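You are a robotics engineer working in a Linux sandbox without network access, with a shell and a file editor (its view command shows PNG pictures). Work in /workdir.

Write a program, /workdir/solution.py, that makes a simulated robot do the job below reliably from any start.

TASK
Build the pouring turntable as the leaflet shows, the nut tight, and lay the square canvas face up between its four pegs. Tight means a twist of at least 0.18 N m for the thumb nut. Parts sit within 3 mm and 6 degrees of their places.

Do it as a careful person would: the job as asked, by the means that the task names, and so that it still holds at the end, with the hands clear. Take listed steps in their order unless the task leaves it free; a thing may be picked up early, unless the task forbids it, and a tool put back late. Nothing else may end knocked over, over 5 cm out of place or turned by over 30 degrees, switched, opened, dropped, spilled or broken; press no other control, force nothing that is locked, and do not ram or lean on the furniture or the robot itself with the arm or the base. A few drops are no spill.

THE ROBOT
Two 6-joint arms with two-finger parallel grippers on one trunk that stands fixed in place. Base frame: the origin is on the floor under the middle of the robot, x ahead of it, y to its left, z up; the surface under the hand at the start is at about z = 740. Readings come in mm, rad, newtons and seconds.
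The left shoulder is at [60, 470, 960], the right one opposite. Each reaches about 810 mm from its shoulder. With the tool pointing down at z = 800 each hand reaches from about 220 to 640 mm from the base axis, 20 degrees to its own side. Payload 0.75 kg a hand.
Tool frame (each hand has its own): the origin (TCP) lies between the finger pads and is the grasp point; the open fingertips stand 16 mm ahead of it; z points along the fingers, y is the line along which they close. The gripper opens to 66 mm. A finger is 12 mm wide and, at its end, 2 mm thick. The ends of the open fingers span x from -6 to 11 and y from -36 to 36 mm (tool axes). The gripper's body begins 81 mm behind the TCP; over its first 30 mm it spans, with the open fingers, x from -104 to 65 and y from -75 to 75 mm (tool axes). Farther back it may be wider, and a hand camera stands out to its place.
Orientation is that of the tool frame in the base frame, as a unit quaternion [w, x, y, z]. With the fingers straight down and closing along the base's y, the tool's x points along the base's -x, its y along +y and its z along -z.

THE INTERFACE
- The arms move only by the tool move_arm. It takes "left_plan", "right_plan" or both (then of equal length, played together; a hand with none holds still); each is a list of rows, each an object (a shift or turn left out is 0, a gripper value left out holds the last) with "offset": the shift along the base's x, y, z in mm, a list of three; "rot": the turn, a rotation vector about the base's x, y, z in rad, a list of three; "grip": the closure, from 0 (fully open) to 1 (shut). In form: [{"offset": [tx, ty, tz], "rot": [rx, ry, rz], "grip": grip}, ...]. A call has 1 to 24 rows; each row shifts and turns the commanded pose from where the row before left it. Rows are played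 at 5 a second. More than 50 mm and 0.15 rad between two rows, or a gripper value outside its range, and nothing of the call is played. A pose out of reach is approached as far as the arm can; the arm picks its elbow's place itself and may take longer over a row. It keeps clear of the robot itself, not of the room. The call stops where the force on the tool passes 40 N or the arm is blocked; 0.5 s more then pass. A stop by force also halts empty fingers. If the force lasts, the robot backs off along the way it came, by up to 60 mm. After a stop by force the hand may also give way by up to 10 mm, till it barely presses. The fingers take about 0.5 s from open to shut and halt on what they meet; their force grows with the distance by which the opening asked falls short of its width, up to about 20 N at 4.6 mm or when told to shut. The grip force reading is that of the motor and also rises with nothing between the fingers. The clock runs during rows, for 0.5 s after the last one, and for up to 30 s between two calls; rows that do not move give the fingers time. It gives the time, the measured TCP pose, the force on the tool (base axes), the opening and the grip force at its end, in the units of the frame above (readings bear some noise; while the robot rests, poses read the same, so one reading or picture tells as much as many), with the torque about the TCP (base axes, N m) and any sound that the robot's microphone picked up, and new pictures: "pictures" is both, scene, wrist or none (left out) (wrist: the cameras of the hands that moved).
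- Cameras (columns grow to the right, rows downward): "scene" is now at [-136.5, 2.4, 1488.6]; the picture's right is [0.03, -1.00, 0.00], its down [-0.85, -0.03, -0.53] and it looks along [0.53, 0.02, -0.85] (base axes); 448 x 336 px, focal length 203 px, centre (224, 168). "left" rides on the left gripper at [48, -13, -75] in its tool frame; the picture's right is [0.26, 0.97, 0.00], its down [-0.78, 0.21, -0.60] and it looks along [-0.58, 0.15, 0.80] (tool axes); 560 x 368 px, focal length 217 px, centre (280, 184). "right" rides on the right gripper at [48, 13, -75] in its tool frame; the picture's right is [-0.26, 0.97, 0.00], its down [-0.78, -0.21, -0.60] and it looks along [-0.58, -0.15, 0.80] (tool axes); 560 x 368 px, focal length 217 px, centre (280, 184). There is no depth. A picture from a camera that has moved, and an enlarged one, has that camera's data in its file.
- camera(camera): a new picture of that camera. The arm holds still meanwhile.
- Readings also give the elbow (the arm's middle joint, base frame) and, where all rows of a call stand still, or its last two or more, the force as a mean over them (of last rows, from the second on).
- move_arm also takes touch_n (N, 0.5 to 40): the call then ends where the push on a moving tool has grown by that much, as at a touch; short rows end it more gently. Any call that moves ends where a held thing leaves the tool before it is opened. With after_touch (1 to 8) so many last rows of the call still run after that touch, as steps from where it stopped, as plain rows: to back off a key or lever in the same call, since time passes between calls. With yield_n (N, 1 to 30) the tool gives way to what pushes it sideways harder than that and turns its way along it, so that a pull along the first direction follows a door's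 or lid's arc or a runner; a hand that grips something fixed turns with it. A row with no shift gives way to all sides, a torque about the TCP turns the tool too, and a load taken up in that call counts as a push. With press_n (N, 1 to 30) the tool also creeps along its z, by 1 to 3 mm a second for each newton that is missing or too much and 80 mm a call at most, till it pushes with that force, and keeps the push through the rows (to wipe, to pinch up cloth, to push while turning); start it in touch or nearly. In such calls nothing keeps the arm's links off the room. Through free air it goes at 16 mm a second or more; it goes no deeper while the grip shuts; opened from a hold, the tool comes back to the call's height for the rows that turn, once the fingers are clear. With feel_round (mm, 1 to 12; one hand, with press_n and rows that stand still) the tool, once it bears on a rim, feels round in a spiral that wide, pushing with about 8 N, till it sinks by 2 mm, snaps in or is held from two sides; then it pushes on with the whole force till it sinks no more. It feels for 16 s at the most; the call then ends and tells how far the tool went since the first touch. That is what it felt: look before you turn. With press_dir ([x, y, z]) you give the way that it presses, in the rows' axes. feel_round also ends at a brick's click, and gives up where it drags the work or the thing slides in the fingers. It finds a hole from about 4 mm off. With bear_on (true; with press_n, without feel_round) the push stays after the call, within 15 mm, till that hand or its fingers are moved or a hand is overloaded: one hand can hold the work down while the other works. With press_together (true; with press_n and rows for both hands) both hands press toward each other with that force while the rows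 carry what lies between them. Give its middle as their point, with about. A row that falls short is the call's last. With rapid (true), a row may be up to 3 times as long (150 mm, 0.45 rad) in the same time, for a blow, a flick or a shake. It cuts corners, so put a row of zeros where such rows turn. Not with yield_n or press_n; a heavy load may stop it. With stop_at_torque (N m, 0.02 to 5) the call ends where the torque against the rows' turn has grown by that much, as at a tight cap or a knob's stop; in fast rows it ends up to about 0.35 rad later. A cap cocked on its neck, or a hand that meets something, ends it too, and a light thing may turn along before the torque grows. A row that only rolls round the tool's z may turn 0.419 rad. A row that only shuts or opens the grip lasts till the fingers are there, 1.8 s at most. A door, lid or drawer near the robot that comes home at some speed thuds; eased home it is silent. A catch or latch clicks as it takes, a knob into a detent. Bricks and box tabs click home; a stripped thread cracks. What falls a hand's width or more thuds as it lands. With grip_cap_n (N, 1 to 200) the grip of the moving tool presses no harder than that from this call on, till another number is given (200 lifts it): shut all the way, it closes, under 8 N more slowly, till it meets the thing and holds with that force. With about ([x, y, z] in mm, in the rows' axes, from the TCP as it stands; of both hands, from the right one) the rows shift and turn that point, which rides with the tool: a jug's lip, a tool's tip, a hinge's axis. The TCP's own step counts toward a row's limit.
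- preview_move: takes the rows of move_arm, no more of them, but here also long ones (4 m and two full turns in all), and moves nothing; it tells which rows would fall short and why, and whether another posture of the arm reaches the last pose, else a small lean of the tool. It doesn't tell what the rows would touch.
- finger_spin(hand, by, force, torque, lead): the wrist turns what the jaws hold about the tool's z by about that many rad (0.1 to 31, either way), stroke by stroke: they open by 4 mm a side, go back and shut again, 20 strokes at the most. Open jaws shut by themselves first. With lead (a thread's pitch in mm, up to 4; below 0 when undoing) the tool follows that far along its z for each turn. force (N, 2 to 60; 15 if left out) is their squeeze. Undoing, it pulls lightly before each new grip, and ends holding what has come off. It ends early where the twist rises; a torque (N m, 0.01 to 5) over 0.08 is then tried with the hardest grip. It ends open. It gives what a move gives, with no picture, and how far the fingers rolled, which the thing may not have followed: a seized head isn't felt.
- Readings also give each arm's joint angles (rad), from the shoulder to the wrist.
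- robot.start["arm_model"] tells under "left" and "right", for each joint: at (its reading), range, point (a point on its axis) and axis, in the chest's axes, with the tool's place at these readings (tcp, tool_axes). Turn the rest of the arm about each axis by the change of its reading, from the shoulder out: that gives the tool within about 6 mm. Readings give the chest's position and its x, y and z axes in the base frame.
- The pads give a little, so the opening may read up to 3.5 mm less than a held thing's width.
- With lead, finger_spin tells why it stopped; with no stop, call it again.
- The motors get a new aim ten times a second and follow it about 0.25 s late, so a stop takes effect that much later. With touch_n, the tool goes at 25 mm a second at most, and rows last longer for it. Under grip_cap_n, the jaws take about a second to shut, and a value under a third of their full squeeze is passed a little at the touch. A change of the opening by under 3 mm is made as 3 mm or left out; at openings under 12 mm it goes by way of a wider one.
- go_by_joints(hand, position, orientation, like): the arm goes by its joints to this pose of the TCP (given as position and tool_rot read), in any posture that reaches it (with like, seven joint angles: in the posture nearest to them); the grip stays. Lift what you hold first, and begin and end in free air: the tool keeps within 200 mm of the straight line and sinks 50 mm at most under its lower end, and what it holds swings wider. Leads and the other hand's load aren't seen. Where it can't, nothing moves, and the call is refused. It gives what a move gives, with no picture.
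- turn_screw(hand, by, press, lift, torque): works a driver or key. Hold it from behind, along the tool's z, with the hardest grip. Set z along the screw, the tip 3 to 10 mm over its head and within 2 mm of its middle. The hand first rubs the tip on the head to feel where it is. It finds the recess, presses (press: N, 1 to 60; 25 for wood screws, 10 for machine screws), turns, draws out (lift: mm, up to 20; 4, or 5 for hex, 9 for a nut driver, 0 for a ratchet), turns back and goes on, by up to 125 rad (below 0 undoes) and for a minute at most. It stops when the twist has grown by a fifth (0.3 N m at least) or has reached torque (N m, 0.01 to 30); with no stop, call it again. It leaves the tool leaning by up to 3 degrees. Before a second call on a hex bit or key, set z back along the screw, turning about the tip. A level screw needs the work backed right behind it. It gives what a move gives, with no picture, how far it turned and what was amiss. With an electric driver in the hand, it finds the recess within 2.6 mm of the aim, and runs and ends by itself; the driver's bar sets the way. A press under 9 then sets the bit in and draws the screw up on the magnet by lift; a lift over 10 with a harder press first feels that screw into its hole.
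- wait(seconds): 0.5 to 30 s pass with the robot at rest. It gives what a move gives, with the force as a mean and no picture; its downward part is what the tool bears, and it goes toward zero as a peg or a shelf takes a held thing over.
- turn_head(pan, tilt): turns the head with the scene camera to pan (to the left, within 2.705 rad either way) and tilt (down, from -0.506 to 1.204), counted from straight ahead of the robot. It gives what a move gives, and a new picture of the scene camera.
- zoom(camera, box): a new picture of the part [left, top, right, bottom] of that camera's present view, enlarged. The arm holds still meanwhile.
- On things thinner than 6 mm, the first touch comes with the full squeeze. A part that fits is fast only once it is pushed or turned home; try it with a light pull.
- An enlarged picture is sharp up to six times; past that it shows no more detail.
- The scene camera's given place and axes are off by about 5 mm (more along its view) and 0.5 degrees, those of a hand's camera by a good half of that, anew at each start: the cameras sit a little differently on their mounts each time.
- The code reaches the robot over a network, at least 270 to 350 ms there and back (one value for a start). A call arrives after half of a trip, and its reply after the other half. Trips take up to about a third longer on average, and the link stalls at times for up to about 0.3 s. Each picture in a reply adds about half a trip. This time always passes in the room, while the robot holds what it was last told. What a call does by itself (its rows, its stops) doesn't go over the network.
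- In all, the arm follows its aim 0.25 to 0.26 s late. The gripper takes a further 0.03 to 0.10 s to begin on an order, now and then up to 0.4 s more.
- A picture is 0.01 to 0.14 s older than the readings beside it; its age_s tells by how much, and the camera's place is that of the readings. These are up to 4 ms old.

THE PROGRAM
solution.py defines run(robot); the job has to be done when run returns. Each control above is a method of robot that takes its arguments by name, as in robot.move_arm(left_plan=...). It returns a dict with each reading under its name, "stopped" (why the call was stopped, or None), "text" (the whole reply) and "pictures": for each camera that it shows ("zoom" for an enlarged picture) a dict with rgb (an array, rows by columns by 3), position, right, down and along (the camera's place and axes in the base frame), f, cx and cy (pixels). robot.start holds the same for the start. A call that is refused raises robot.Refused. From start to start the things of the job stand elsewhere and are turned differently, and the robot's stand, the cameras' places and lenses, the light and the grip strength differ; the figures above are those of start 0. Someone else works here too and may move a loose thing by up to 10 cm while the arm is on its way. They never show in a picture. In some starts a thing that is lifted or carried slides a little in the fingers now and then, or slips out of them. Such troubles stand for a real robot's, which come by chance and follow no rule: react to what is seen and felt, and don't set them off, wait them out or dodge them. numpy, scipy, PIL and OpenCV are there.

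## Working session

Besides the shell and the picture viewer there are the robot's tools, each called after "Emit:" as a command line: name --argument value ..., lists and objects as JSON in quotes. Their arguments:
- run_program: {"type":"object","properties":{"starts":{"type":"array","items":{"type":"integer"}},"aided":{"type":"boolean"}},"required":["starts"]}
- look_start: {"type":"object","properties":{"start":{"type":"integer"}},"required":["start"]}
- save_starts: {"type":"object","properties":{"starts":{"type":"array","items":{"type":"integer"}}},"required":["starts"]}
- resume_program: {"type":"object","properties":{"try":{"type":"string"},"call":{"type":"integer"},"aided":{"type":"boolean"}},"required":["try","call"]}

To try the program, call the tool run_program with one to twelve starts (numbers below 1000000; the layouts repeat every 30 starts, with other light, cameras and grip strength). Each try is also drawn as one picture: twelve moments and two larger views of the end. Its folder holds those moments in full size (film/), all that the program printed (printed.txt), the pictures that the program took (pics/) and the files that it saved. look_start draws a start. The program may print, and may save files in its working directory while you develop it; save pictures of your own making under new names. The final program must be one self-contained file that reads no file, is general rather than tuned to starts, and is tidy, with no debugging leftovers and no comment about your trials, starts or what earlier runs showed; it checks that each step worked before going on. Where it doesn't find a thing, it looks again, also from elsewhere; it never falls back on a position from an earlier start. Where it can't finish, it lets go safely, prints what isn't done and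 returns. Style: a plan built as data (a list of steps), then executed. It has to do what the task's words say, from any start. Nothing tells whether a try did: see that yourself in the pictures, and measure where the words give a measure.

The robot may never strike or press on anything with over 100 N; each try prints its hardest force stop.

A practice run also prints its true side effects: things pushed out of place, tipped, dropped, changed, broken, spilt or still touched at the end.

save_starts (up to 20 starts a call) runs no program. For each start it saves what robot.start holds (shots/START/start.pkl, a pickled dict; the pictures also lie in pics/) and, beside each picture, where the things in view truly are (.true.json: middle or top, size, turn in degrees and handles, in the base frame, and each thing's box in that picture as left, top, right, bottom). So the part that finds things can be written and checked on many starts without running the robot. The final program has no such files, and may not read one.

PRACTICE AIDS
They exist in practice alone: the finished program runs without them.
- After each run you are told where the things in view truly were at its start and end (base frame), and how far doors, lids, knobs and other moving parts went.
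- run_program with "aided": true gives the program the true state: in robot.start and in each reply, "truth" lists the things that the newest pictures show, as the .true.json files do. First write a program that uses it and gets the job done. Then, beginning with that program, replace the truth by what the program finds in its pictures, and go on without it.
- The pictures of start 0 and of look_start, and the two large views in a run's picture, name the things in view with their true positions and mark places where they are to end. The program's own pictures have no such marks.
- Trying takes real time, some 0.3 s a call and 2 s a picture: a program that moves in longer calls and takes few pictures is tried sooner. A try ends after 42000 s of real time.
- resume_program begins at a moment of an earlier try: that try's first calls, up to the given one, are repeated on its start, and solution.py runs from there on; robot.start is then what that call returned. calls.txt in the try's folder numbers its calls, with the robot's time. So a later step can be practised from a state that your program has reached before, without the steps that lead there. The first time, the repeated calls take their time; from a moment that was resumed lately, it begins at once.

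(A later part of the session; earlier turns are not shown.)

Emit:
run_program --starts '[100,101,102,103,104,105,106,107,108,109]'

```text
start 100: the program ran to its end; ended at 1269 s after 803 calls; force stops 0; side effects: none; picture: runs/068_start100/film.png
truly, at the start (base frame, mm): spindle foot middle [516.0, 2.0, 771.0], turned -48.0 degrees; thrust bearing middle [381.0, 270.0, 745.0], turned -156.0 degrees; turntable hub middle [328.0, 35.0, 765.0], turned -145.0 degrees; blue cross arm middle [393.0, -247.0, 747.0], turned -91.0 degrees; pink cross arm middle [297.0, -256.0, 747.0], turned -86.0 degrees; canvas peg middle [452.0, -139.0, 763.0], turned -92.0 degrees; canvas peg middle [450.0, -194.0, 763.0], turned -92.0 degrees; canvas peg middle [448.0, -249.0, 763.0], turned -92.0 degrees; canvas peg middle [441.0, -377.0, 754.0], turned -16.0 degrees; square blank canvas middle [523.0, 239.0, 788.0], turned -69.0 degrees; thumb nut middle [529.0, -250.0, 753.0], turned -101.0 degrees; peg block middle [449.0, -222.0, 748.0], turned -92.0 degrees; washer board middle [534.0, -225.0, 748.0], turned -101.0 degrees; canvas stand block middle [523.0, 239.0, 760.0], turned -69.0 degrees
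truly, at the end (base frame, mm): spindle foot middle [382.0, -2.0, 771.0], turned -46.0 degrees; turntable hub middle [382.0, -2.0, 806.0], turned 4.0 degrees; blue cross arm middle [381.0, -2.0, 816.0], turned 25.0 degrees; pink cross arm middle [381.0, -3.0, 816.0], turned 115.0 degrees; canvas peg middle [347.0, 72.0, 830.0], turned -102.0 degrees; canvas peg middle [455.0, 31.0, 830.0], turned -22.0 degrees; canvas peg middle [307.0, -37.0, 830.0], turned -67.0 degrees; canvas peg middle [415.0, -77.0, 830.0], turned 105.0 degrees; square blank canvas middle [381.0, -2.0, 844.0], turned -66.0 degrees; thumb nut middle [382.0, -2.0, 830.0], turned -19.0 degrees; peg block middle [448.0, -222.0, 748.0], turned -92.0 degrees; canvas stand block middle [523.0, 239.0, 760.0], turned -70.0 degrees; washer board middle [543.0, -223.0, 748.0], turned -90.0 degrees
Trying to put the hub on the spindle: the hub cannot be put down as it is held.
Trying to put the hub on the spindle: the hub cannot be put down as it is held.
The nut is tight at 0.33 N m.
Trying to put a peg into the second hole of the pink arm: the pink arm is not where it should be.
The turntable is built and the canvas lies on it.

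start 101: the program ran to its end; ended at 1301 s after 800 calls; force stops 0; side effects: none; picture: runs/068_start101/film.png
truly, at the start (base frame, mm): spindle foot middle [436.0, 18.0, 771.0], turned -85.0 degrees; thrust bearing middle [554.0, 99.0, 745.0], turned -160.0 degrees; turntable hub middle [464.0, 176.0, 765.0], turned 87.0 degrees; blue cross arm middle [378.0, -225.0, 747.0], turned 91.0 degrees; pink cross arm middle [316.0, -228.0, 747.0], turned -96.0 degrees; steel washer middle [575.0, -45.0, 757.0], turned -68.0 degrees; canvas peg middle [450.0, -167.0, 763.0], turned -94.0 degrees; canvas peg middle [446.0, -222.0, 763.0], turned -94.0 degrees; canvas peg middle [442.0, -277.0, 763.0], turned -94.0 degrees; canvas peg middle [439.0, -332.0, 763.0], turned -94.0 degrees; square blank canvas middle [507.0, 318.0, 788.0], turned -70.0 degrees; thumb nut middle [583.0, -94.0, 753.0], turned 61.0 degrees; peg block middle [444.0, -249.0, 748.0], turned -94.0 degrees; washer board middle [586.0, -73.0, 748.0], turned -68.0 degrees
truly, at the end (base frame, mm): spindle foot middle [381.0, -11.0, 771.0], turned -83.0 degrees; turntable hub middle [381.0, -11.0, 806.0], turned -153.0 degrees; blue cross arm middle [381.0, -12.0, 816.0], turned 20.0 degrees; pink cross arm middle [381.0, -12.0, 816.0], turned -71.0 degrees; canvas peg middle [304.0, -40.0, 830.0], turned -101.0 degrees; canvas peg middle [354.0, 64.0, 830.0], turned -14.0 degrees; canvas peg middle [458.0, 15.0, 830.0], turned -15.0 degrees; canvas peg middle [408.0, -90.0, 830.0], turned -68.0 degrees; square blank canvas middle [381.0, -12.0, 844.0], turned -70.0 degrees; canvas stand block middle [507.0, 318.0, 760.0], turned -70.0 degrees; peg block middle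 [441.0, -252.0, 748.0], turned -95.0 degrees
Trying to put the hub on the spindle: the left hand was stopped: stopped in row 4 (left hand): the held thing left the tool; the commanded pose is now the measured one.
Trying to put the blue arm on the stud: the right hand was stopped: stopped in row 5 (right hand): the held thing left the tool; the commanded pose is now the measured one.
The nut is tight at 0.33 N m.
The turntable is built and the canvas lies on it.

start 102: the program ran to its end; ended at 1127 s after 692 calls; force stops 0; side effects: none; picture: runs/068_start102/film.png
truly, at the start (base frame, mm): spindle foot middle [400.0, 47.0, 771.0], turned -21.0 degrees; thrust bearing middle [457.0, 222.0, 745.0], turned -163.0 degrees; turntable hub middle [304.0, 372.0, 765.0], turned -102.0 degrees; blue cross arm middle [369.0, -205.0, 747.0], turned -86.0 degrees; pink cross arm middle [306.0, -162.0, 747.0], turned -93.0 degrees; steel washer middle [549.0, -68.0, 757.0], turned -76.0 degrees; canvas peg middle [432.0, -90.0, 763.0], turned -86.0 degrees; canvas peg middle [436.0, -145.0, 763.0], turned -86.0 degrees; canvas peg middle [439.0, -200.0, 763.0], turned -86.0 degrees; canvas peg middle [538.0, -274.0, 759.0], turned 168.0 degrees; square blank canvas middle [570.0, 248.0, 788.0], turned -109.0 degrees; thumb nut middle [536.0, -126.0, 753.0], turned 87.0 degrees; peg block middle [437.0, -173.0, 748.0], turned -86.0 degrees; washer board middle [556.0, -98.0, 748.0], turned -76.0 degrees
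truly, at the end (base frame, mm): spindle foot middle [331.0, 30.0, 771.0], turned -17.0 degrees; thrust bearing middle [331.0, 30.0, 775.0], turned 105.0 degrees; turntable hub middle [330.0, 30.0, 806.0], turned -17.0 degrees; blue cross arm middle [331.0, 31.0, 816.0], turned 26.0 degrees; pink cross arm middle [331.0, 31.0, 816.0], turned 116.0 degrees; steel washer middle [331.0, 29.0, 824.0], turned -73.0 degrees; canvas peg middle [296.0, 104.0, 830.0], turned -152.0 degrees; canvas peg middle [258.0, -6.0, 830.0], turned -106.0 degrees; canvas peg middle [366.0, -43.0, 830.0], turned 0.0 degrees; canvas peg middle [404.0, 67.0, 830.0], turned 150.0 degrees; square blank canvas middle [330.0, 31.0, 844.0], turned -155.0 degrees; thumb nut middle [330.0, 30.0, 830.0], turned 52.0 degrees; peg block middle [435.0, -176.0, 748.0], turned -86.0 degrees; canvas stand block middle [570.0, 248.0, 760.0], turned -109.0 degrees
The nut is tight at 0.41 N m.
The turntable is built and the canvas lies on it.

start 103: the program ran to its end; ended at 1140 s after 694 calls; force stops 0; side effects: none; picture: runs/068_start103/film.png
truly, at the start (base frame, mm): spindle foot middle [465.0, 104.0, 771.0], turned 169.0 degrees; thrust bearing middle [381.0, 410.0, 745.0], turned -75.0 degrees; turntable hub middle [285.0, 132.0, 765.0], turned 19.0 degrees; blue cross arm middle [287.0, -177.0, 747.0], turned -88.0 degrees; pink cross arm middle [204.0, -212.0, 747.0], turned -92.0 degrees; steel washer middle [469.0, -90.0, 757.0], turned -113.0 degrees; canvas peg middle [355.0, -42.0, 763.0], turned -88.0 degrees; canvas peg middle [356.0, -97.0, 763.0], turned -88.0 degrees; canvas peg middle [358.0, -152.0, 763.0], turned -88.0 degrees; canvas peg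 middle [320.0, -403.0, 759.0], turned -130.0 degrees; square blank canvas middle [422.0, 315.0, 788.0], turned -88.0 degrees; thumb nut middle [435.0, -151.0, 753.0], turned 164.0 degrees; peg block middle [357.0, -124.0, 748.0], turned -88.0 degrees; washer board middle [457.0, -118.0, 748.0], turned -113.0 degrees; leaflet middle [668.0, 5.0, 873.0], turned -88.0 degrees; canvas stand block middle [422.0, 315.0, 760.0], turned -88.0 degrees
truly, at the end (base frame, mm): spindle foot middle [289.0, 70.0, 771.0], turned 171.0 degrees; thrust bearing middle [289.0, 70.0, 775.0], turned -106.0 degrees; turntable hub middle [289.0, 70.0, 806.0], turned 172.0 degrees; blue cross arm middle [289.0, 71.0, 816.0], turned 21.0 degrees; pink cross arm middle [289.0, 71.0, 816.0], turned 110.0 degrees; canvas peg middle [262.0, 148.0, 830.0], turned 83.0 degrees; canvas peg middle [317.0, -6.0, 830.0], turned -23.0 degrees; canvas peg middle [213.0, 42.0, 830.0], turned -70.0 degrees; canvas peg middle [365.0, 100.0, 830.0], turned 11.0 degrees; square blank canvas middle [289.0, 71.0, 844.0], turned -160.0 degrees; canvas stand block middle [422.0, 315.0, 760.0], turned -88.0 degrees; peg block middle [355.0, -127.0, 748.0], turned -88.0 degrees; washer board middle [457.0, -118.0, 748.0], turned -113.0 degrees
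The nut is tight at 0.29 N m.
The turntable is built and the canvas lies on it.

start 104: the program ran to its end; ended at 1122 s after 702 calls; force stops 0; side effects: none; picture: runs/068_start104/film.png
truly, at the start (base frame, mm): spindle foot middle [441.0, 54.0, 771.0], turned 162.0 degrees; thrust bearing middle [279.0, 253.0, 745.0], turned 10.0 degrees; turntable hub middle [219.0, 163.0, 765.0], turned 147.0 degrees; blue cross arm middle [280.0, -178.0, 747.0], turned -90.0 degrees; steel washer middle [468.0, -180.0, 757.0], turned -96.0 degrees; canvas peg middle [334.0, -122.0, 763.0], turned -87.0 degrees; canvas peg middle [337.0, -177.0, 763.0], turned -87.0 degrees; canvas peg middle [340.0, -232.0, 763.0], turned -87.0 degrees; canvas peg middle [308.0, -385.0, 759.0], turned -66.0 degrees; square blank canvas middle [433.0, 268.0, 788.0], turned -109.0 degrees; thumb nut middle [441.0, -233.0, 753.0], turned 63.0 degrees; peg block middle [339.0, -205.0, 748.0], turned -87.0 degrees; washer board middle [465.0, -209.0, 748.0], turned -96.0 degrees; leaflet middle [667.0, 172.0, 873.0], turned -85.0 degrees
truly, at the end (base frame, mm): spindle foot middle [312.0, 37.0, 771.0], turned 166.0 degrees; thrust bearing middle [312.0, 37.0, 775.0], turned 112.0 degrees; turntable hub middle [312.0, 37.0, 806.0], turned -177.0 degrees; blue cross arm middle [312.0, 38.0, 816.0], turned 24.0 degrees; pink cross arm middle [312.0, 38.0, 816.0], turned 113.0 degrees; steel washer middle [312.0, 37.0, 824.0], turned -70.0 degrees; canvas peg middle [344.0, -38.0, 830.0], turned -37.0 degrees; canvas peg middle [281.0, 113.0, 830.0], turned 176.0 degrees; canvas peg middle [238.0, 4.0, 830.0], turned -108.0 degrees; canvas peg middle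 [387.0, 70.0, 830.0], turned -131.0 degrees; square blank canvas middle [313.0, 38.0, 844.0], turned -156.0 degrees; canvas stand block middle [438.0, 281.0, 760.0], turned -113.0 degrees; peg block middle [337.0, -207.0, 748.0], turned -86.0 degrees; washer board middle [465.0, -209.0, 748.0], turned -96.0 degrees
The nut is tight at 0.26 N m.
The turntable is built and the canvas lies on it.

start 105: the program ran to its end; ended at 1312 s after 760 calls; force stops 0; side effects: none; picture: runs/068_start105/film.png
truly, at the start (base frame, mm): spindle foot middle [392.0, 30.0, 771.0], turned -101.0 degrees; thrust bearing middle [432.0, 395.0, 745.0], turned -156.0 degrees; turntable hub middle [526.0, 137.0, 765.0], turned -149.0 degrees; blue cross arm middle [370.0, -182.0, 747.0], turned -95.0 degrees; pink cross arm middle [296.0, -232.0, 747.0], turned -98.0 degrees; steel washer middle [567.0, -57.0, 757.0], turned -60.0 degrees; canvas peg middle [431.0, -91.0, 763.0], turned -87.0 degrees; canvas peg middle [434.0, -146.0, 763.0], turned -87.0 degrees; canvas peg middle [437.0, -201.0, 763.0], turned -87.0 degrees; canvas peg middle [497.0, -254.0, 759.0], turned -46.0 degrees; square blank canvas middle [471.0, 299.0, 788.0], turned -72.0 degrees; peg block middle [436.0, -173.0, 748.0], turned -87.0 degrees; canvas stand block middle [471.0, 299.0, 760.0], turned -72.0 degrees; washer board middle [582.0, -83.0, 748.0], turned -60.0 degrees
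truly, at the end (base frame, mm): spindle foot middle [330.0, 31.0, 771.0], turned -100.0 degrees; turntable hub middle [330.0, 32.0, 806.0], turned 30.0 degrees; blue cross arm middle [330.0, 32.0, 816.0], turned -167.0 degrees; pink cross arm middle [330.0, 32.0, 816.0], turned 104.0 degrees; canvas peg middle [310.0, 111.0, 830.0], turned -89.0 degrees; canvas peg middle [409.0, 50.0, 830.0], turned -12.0 degrees; canvas peg middle [349.0, -47.0, 830.0], turned -14.0 degrees; canvas peg middle [250.0, 14.0, 830.0], turned -63.0 degrees; square blank canvas middle [328.0, 33.0, 844.0], turned -78.0 degrees; canvas stand block middle [471.0, 299.0, 760.0], turned -72.0 degrees; peg block middle [434.0, -175.0, 748.0], turned -86.0 degrees
Trying to put the blue arm on the stud: the right hand was stopped: stopped in row 6 (right hand): the held thing left the tool; the commanded pose is now the measured one.
Trying to put the pink arm across it: the right hand was stopped: stopped in row 5 (right hand): the held thing left the tool; the commanded pose is now the measured one.
The nut is tight at 0.25 N m.
The turntable is built and the canvas lies on it.

start 106: the program ran to its end; ended at 1159 s after 702 calls; force stops 0; side effects: none; picture: runs/068_start106/film.png
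truly, at the start (base frame, mm): spindle foot middle [438.0, 41.0, 771.0], turned 113.0 degrees; thrust bearing middle [310.0, 199.0, 745.0], turned -71.0 degrees; turntable hub middle [263.0, 110.0, 765.0], turned 96.0 degrees; blue cross arm middle [301.0, -158.0, 747.0], turned -89.0 degrees; pink cross arm middle [234.0, -163.0, 747.0], turned -89.0 degrees; canvas peg middle [358.0, -104.0, 763.0], turned -87.0 degrees; canvas peg middle [361.0, -159.0, 763.0], turned -87.0 degrees; canvas peg middle [364.0, -214.0, 763.0], turned -87.0 degrees; canvas peg middle [237.0, -364.0, 759.0], turned 98.0 degrees; square blank canvas middle [439.0, 269.0, 788.0], turned -102.0 degrees; thumb nut middle [509.0, -191.0, 753.0], turned -84.0 degrees; peg block middle [362.0, -187.0, 748.0], turned -87.0 degrees; washer board middle [507.0, -166.0, 748.0], turned -84.0 degrees; leaflet middle [678.0, 57.0, 873.0], turned -96.0 degrees
truly, at the end (base frame, mm): spindle foot middle [290.0, 43.0, 771.0], turned 113.0 degrees; thrust bearing middle [290.0, 44.0, 775.0], turned 96.0 degrees; turntable hub middle [290.0, 44.0, 806.0], turned 60.0 degrees; blue cross arm middle [291.0, 44.0, 816.0], turned 21.0 degrees; pink cross arm middle [291.0, 44.0, 816.0], turned 112.0 degrees; steel washer middle [290.0, 44.0, 824.0], turned -51.0 degrees; canvas peg middle [321.0, -32.0, 830.0], turned -67.0 degrees; canvas peg middle [215.0, 14.0, 830.0], turned -110.0 degrees; canvas peg middle [261.0, 119.0, 830.0], turned 36.0 degrees; canvas peg middle [367.0, 73.0, 830.0], turned -75.0 degrees; square blank canvas middle [291.0, 44.0, 844.0], turned -158.0 degrees; canvas stand block middle [439.0, 269.0, 760.0], turned -102.0 degrees; peg block middle [358.0, -191.0, 748.0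], turned -88.0 degrees; washer board middle [509.0, -170.0, 748.0], turned -85.0 degrees
Trying to put the pink arm across it: the pink arm is not where it should be.
The nut is tight at 0.27 N m.
The turntable is built and the canvas lies on it.

start 107: the program ran to its end; ended at 1369 s after 800 calls; force stops 0; side effects: none; picture: runs/068_start107/film.png
truly, at the start (base frame, mm): spindle foot middle [327.0, -8.0, 771.0], turned -99.0 degrees; thrust bearing middle [338.0, 291.0, 745.0], turned 157.0 degrees; turntable hub middle [483.0, -50.0, 765.0], turned -133.0 degrees; blue cross arm middle [282.0, -248.0, 747.0], turned -92.0 degrees; pink cross arm middle [222.0, -259.0, 747.0], turned -95.0 degrees; steel washer middle [474.0, -142.0, 757.0], turned -110.0 degrees; canvas peg middle [350.0, -175.0, 763.0], turned -92.0 degrees; canvas peg middle [348.0, -230.0, 763.0], turned -92.0 degrees; canvas peg middle [346.0, -285.0, 763.0], turned -92.0 degrees; canvas peg middle [433.0, -396.0, 759.0], turned 1.0 degrees; square blank canvas middle [467.0, 231.0, 788.0], turned -83.0 degrees; thumb nut middle [455.0, -194.0, 753.0], turned -110.0 degrees; washer board middle [464.0, -170.0, 748.0], turned -110.0 degrees; peg block middle [347.0, -258.0, 748.0], turned -92.0 degrees; canvas stand block middle [467.0, 231.0, 760.0], turned -83.0 degrees
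truly, at the end (base frame, mm): spindle foot middle [327.0, -8.0, 771.0], turned -99.0 degrees; thrust bearing middle [327.0, -7.0, 775.0], turned -156.0 degrees; turntable hub middle [327.0, -7.0, 806.0], turned 106.0 degrees; blue cross arm middle [328.0, -7.0, 816.0], turned -64.0 degrees; pink cross arm middle [328.0, -6.0, 816.0], turned 26.0 degrees; steel washer middle [327.0, -7.0, 824.0], turned -67.0 degrees; canvas peg middle [401.0, 29.0, 830.0], turned -51.0 degrees; canvas peg middle [254.0, -42.0, 830.0], turned -66.0 degrees; canvas peg middle [363.0, -80.0, 830.0], turned -5.0 degrees; canvas peg middle [292.0, 66.0, 830.0], turned 131.0 degrees; square blank canvas middle [328.0, -7.0, 844.0], turned -155.0 degrees; thumb nut middle [327.0, -7.0, 830.0], turned 27.0 degrees; peg block middle [343.0, -262.0, 748.0], turned -92.0 degrees; canvas stand block middle [467.0, 231.0, 760.0], turned -83.0 degrees; washer board middle [460.0, -166.0, 748.0], turned -110.0 degrees
Trying to put the thrust bearing on the spindle: the left hand was stopped: stopped in row 4 (left hand): the held thing left the tool; the commanded pose is now the measured one.
Trying to put the blue arm on the stud: the right hand was stopped: stopped in row 5 (right hand): the held thing left the tool; the commanded pose is now the measured one.
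Trying to put the blue arm on the stud: the right hand was stopped: stopped in row 2 (right hand): the held thing left the tool; the commanded pose is now the measured one.
Trying to put the pink arm across it: the blue arm is not where it should be.
Trying to set the thumb nut on the stud: the right hand was stopped: stopped in row 5 (right hand): the held thing left the tool; the commanded pose is now the measured one.
The nut is tight at 0.58 N m.
The turntable is built and the canvas lies on it.

start 108: the program ran to its end; ended at 1106 s after 698 calls; force stops 0; side effects: none; picture: runs/068_start108/film.png
truly, at the start (base frame, mm): spindle foot middle [371.0, 11.0, 771.0], turned -172.0 degrees; thrust bearing middle [501.0, 161.0, 745.0], turned -133.0 degrees; turntable hub middle [244.0, 105.0, 765.0], turned -113.0 degrees; blue cross arm middle [281.0, -245.0, 747.0], turned -86.0 degrees; pink cross arm middle [205.0, -166.0, 747.0], turned -85.0 degrees; canvas peg middle [349.0, -137.0, 763.0], turned -85.0 degrees; canvas peg middle [354.0, -192.0, 763.0], turned -85.0 degrees; canvas peg middle [359.0, -247.0, 763.0], turned -85.0 degrees; canvas peg middle [415.0, -392.0, 759.0], turned -105.0 degrees; square blank canvas middle [320.0, 269.0, 788.0], turned -91.0 degrees; thumb nut middle [505.0, -205.0, 753.0], turned -67.0 degrees; peg block middle [356.0, -219.0, 748.0], turned -85.0 degrees; washer board middle [496.0, -182.0, 748.0], turned -67.0 degrees; canvas stand block middle [320.0, 269.0, 760.0], turned -91.0 degrees; leaflet middle [692.0, 134.0, 873.0], turned -87.0 degrees
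truly, at the end (base frame, mm): spindle foot middle [371.0, 12.0, 771.0], turned -172.0 degrees; turntable hub middle [371.0, 12.0, 806.0], turned -180.0 degrees; blue cross arm middle [372.0, 12.0, 816.0], turned 22.0 degrees; pink cross arm middle [372.0, 12.0, 816.0], turned -67.0 degrees; canvas peg middle [296.0, -19.0, 830.0], turned -107.0 degrees; canvas peg middle [339.0, 87.0, 830.0], turned 12.0 degrees; canvas peg middle [404.0, -63.0, 830.0], turned -63.0 degrees; canvas peg middle [447.0, 43.0, 830.0], turned 9.0 degrees; square blank canvas middle [371.0, 13.0, 844.0], turned -68.0 degrees; canvas stand block middle [320.0, 272.0, 760.0], turned -90.0 degrees; peg block middle [356.0, -221.0, 748.0], turned -84.0 degrees; washer board middle [492.0, -176.0, 748.0], turned -67.0 degrees
Trying to put the thrust bearing on the spindle: the bearing is not where it should be.
The nut is tight at 0.29 N m.
The turntable is built and the canvas lies on it.

start 109: the program ran to its end; ended at 1093 s after 665 calls; force stops 0; side effects: none; picture: runs/068_start109/film.png
truly, at the start (base frame, mm): spindle foot middle [501.0, 25.0, 771.0], turned 91.0 degrees; thrust bearing middle [372.0, -14.0, 745.0], turned 75.0 degrees; turntable hub middle [252.0, 189.0, 765.0], turned -109.0 degrees; blue cross arm middle [328.0, -197.0, 747.0], turned -90.0 degrees; pink cross arm middle [272.0, -233.0, 747.0], turned -88.0 degrees; canvas peg middle [403.0, -206.0, 763.0], turned -94.0 degrees; canvas peg middle [400.0, -261.0, 763.0], turned -94.0 degrees; canvas peg middle [396.0, -315.0, 763.0], turned -94.0 degrees; canvas peg middle [393.0, -370.0, 763.0], turned -94.0 degrees; square blank canvas middle [502.0, 241.0, 788.0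], turned -115.0 degrees; thumb nut middle [497.0, -233.0, 753.0], turned -77.0 degrees; peg block middle [398.0, -288.0, 748.0], turned -94.0 degrees; washer board middle [514.0, -191.0, 748.0], turned -100.0 degrees; leaflet middle [757.0, 111.0, 873.0], turned -79.0 degrees
truly, at the end (base frame, mm): spindle foot middle [362.0, -1.0, 771.0], turned 87.0 degrees; thrust bearing middle [362.0, 0.0, 775.0], turned 34.0 degrees; turntable hub middle [362.0, 0.0, 806.0], turned 171.0 degrees; blue cross arm middle [362.0, -1.0, 816.0], turned 22.0 degrees; pink cross arm middle [361.0, 0.0, 816.0], turned 112.0 degrees; canvas peg middle [437.0, 30.0, 830.0], turned -10.0 degrees; canvas peg middle [286.0, -32.0, 830.0], turned -55.0 degrees; canvas peg middle [330.0, 75.0, 830.0], turned 36.0 degrees; canvas peg middle [393.0, -76.0, 830.0], turned 4.0 degrees; square blank canvas middle [361.0, -2.0, 844.0], turned -159.0 degrees; peg block middle [396.0, -292.0, 748.0], turned -94.0 degrees; canvas stand block middle [502.0, 241.0, 760.0], turned -115.0 degrees; washer board middle [519.0, -198.0, 748.0], turned -100.0 degrees
The nut is tight at 0.26 N m.
The turntable is built and the canvas lies on it.
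```

```bash
cd /workdir && cmp solution.py final_068.py && echo same && ls runs/068_start101 runs/068_start101/film && python3 - <<'E'
import numpy as np
# true end poses as reported: foot, hub, blue(x,y,z,yaw), pink, pegs, canvas
D={100:((382,-2),(382,-2,806),(381,-2,816,25),(381,-3,816,115),[(347,72),(455,31),(307,-37),(415,-77)],(381,-2,844,-66)),
101:((381,-11),(381,-11,806),(381,-12,816,20),(381,-12,816,-71),[(304,-40),(354,64),(458,15),(408,-90)],(381,-12,844,-70)),
102:((331,30),(330,30,806),(331,31,816,26),(331,31,816,116),[(296,104),(258,-6),(366,-43),(404,67)],(330,31,844,-155)),
103:((289,70),(289,70,806),(289,71,816,21),(289,71,816,110),[(262,148),(317,-6),(213,42),(365,100)],(289,71,844,-160)),
104:((312,37),(312,37,806),(312,38,816,24),(312,38,816,113),[(344,-38),(281,113),(238,4),(387,70)],(313,38,844,-156)),
105:((330,31),(330,32,806),(330,32,816,-167),(330,32,816,104),[(310,111),(409,50),(349,-47),(250,14)],(328,33,844,-78)),
106:((290,43),(290,44,806),(291,44,816,21),(291,44,816,112),[(321,-32),(215,14),(261,119),(367,73)],(291,44,844,-158)),
107:((327,-8),(327,-7,806),(328,-7,816,-64),(328,-6,816,26),[(401,29),(254,-42),(363,-80),(292,66)],(328,-7,844,-155)),
108:((371,12),(371,12,806),(372,12,816,22),(372,12,816,-67),[(296,-19),(339,87),(404,-63),(447,43)],(371,13,844,-68)),
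109:((362,-1),(362,0,806),(362,-1,816,22),(361,0,816,112),[(437,30),(286,-32),(330,75),(393,-76)],(361,-2,844,-159))}
w=lambda a:(a+45)%90-45
for s,(f,h,b,p,pegs,c) in D.items():
    holes=[np.array(a[:2])+k*82*np.array([np.cos(np.radians(a[3])),np.sin(np.radians(a[3]))]) for a in (b,p) for k in (1,-1)]
    print(s,'hub %.1f arms %.1f cross %d deg | pegs %.1f | canvas to arms %.1f, to pegs %.1f, %d deg'%(np.hypot(*np.subtract(h[:2],f)),max(np.hypot(*np.subtract(a[:2],h[:2])) for a in (b,p)),w(b[3]-p[3]),max(min(np.linalg.norm(x-q) for q in pegs) for x in holes),np.hypot(*np.subtract(c[:2],b[:2])),np.linalg.norm(np.mean(pegs,0)-c[:2]),w(c[3]-b[3])))
E
```

```text
same
runs/068_start101:
calls.txt
film
film.png
pics
printed.txt
solution.py

runs/068_start101/film:
00_0s.png
01_50s.png
02_103s.png
03_149s.png
04_203s.png
05_311s.png
06_439s.png
07_674s.png
08_794s.png
09_928s.png
10_1140s.png
11_1301s.png
100 hub 0.0 arms 1.4 cross 0 deg | pegs 1.7 | canvas to arms 0.0, to pegs 0.8, -1 deg
101 hub 0.0 arms 1.0 cross 1 deg | pegs 1.6 | canvas to arms 0.0, to pegs 0.8, 0 deg
102 hub 1.0 arms 1.4 cross 0 deg | pegs 1.3 | canvas to arms 1.0, to pegs 1.1, -1 deg
103 hub 0.0 arms 1.0 cross 1 deg | pegs 1.0 | canvas to arms 0.0, to pegs 0.2, -1 deg
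104 hub 0.0 arms 1.0 cross 1 deg | pegs 1.4 | canvas to arms 1.0, to pegs 0.9, 0 deg
105 hub 1.0 arms 0.0 cross -1 deg | pegs 1.0 | canvas to arms 2.2, to pegs 1.8, -1 deg
106 hub 1.0 arms 1.0 cross -1 deg | pegs 1.3 | canvas to arms 0.0, to pegs 0.5, 1 deg
107 hub 1.0 arms 1.4 cross 0 deg | pegs 1.2 | canvas to arms 0.0, to pegs 0.6, -1 deg
108 hub 0.0 arms 1.0 cross -1 deg | pegs 1.1 | canvas to arms 1.4, to pegs 1.1, 0 deg
109 hub 1.0 arms 1.0 cross 0 deg | pegs 1.3 | canvas to arms 1.4, to pegs 1.3, -1 deg
```

View /workdir/runs/068_start107/film.png

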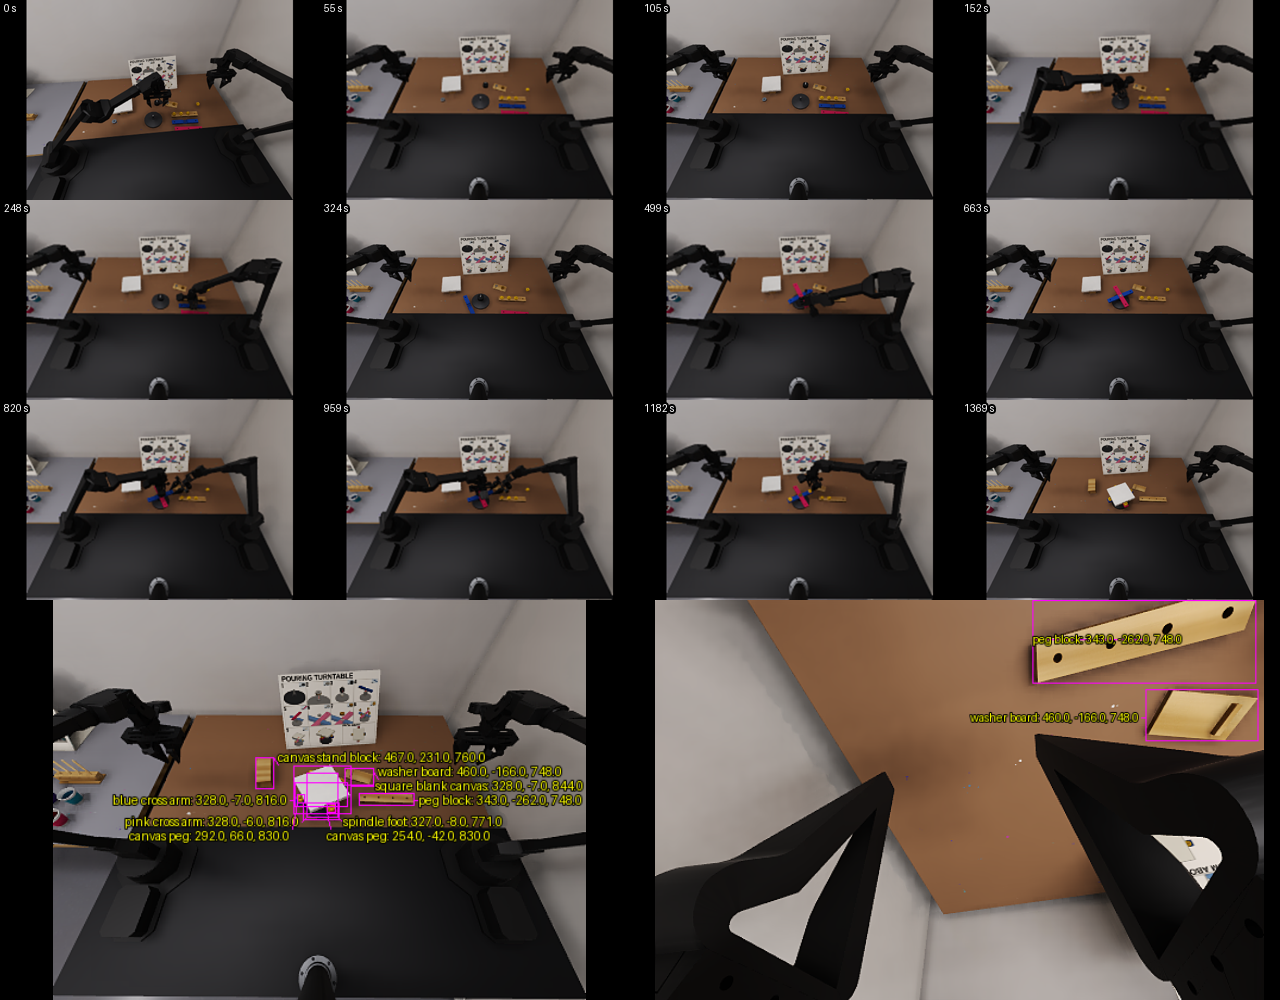

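```bash
cd /workdir && python3 - <<'E'
import glob,cv2,numpy as np,json
rows=[]
for s in range(100,110):
    fs=sorted(glob.glob(f'runs/068_start{s}/pics/*.png'),key=lambda f:int(f.split('/')[-1].split('_')[0]))
    # the last zoom in which the turntable is seen without the canvas on it, and the last one with it
    z=[f for f in fs if 'zoom' in f][-14:]
    def white(f):
        im=cv2.imread(f).astype(int);h,w=im.shape[:2];c=im[h//2-25:h//2+25,w//2-25:w//2+25]
        return ((c.max(2)-c.min(2)<30)&(c.mean(2)>120)).mean()
    k=[f for f in z if white(f)<0.4]
    pair=[]
    for f in (k[-1] if k else z[0],z[-1]):
        im=cv2.resize(cv2.imread(f),(420,276));cv2.putText(im,f'{s} '+f.split('/')[-1],(4,14),0,.5,(0,255,0),1);pair.append(im)
    rows.append(np.hstack(pair))
cv2.imwrite('/tmp/ends.png',np.vstack([np.hstack(rows[i:i+2]) for i in range(0,10,2)]))
E
```

```text
(no output)
```

View /tmp/ends.png

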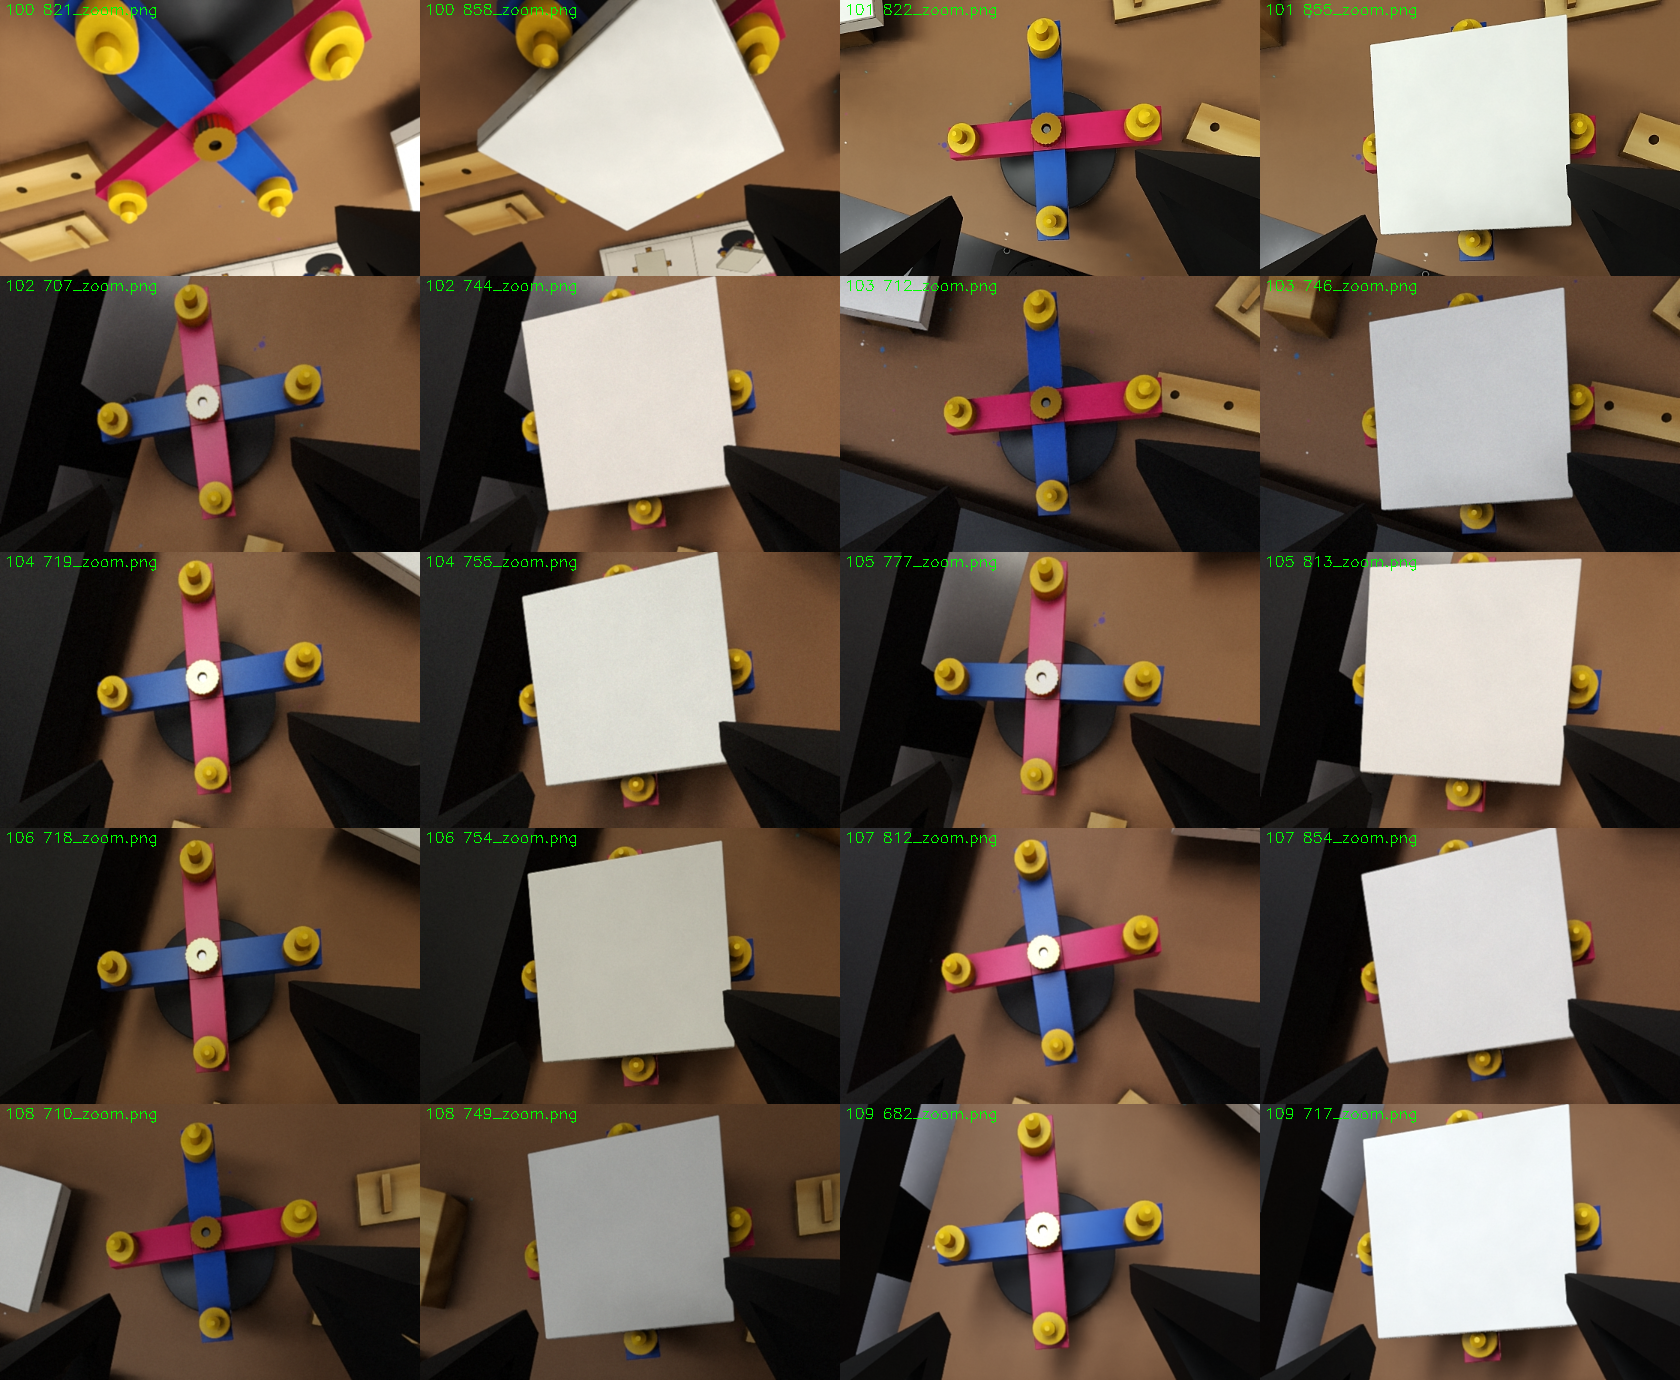

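```bash
cd /workdir
python3 - <<'E'
import glob,cv2,numpy as np
ims=[]
for s in (100,101,103,105,108,109):
    fs=sorted(glob.glob(f'runs/068_start{s}/pics/*zoom.png'),key=lambda f:int(f.split('/')[-1].split('_')[0]))
    def frac(f):
        im=cv2.imread(f).astype(int);b,g,r=np.moveaxis(im,2,0)
        return ((r>1.8*g)&(b>g)&(r>80)).mean(),((b>1.4*r)&(b>70)).mean(),((r>1.8*b)&(g>1.6*b)&(g>0.68*r)&(r>60))[100:270,190:370].mean()
    both=[f for f in fs if min(frac(f)[:2])>0.02]
    row=[]
    for f in both[3:10]:
        im=cv2.resize(cv2.imread(f),(240,158));cv2.putText(im,f'{s} '+f.split('/')[-1][:3],(4,14),0,.5,(0,255,0),1);row.append(im)
    ims.append(np.hstack(row))
cv2.imwrite('/tmp/wash.png',np.vstack(ims))
E
```

```text
(no output)
```

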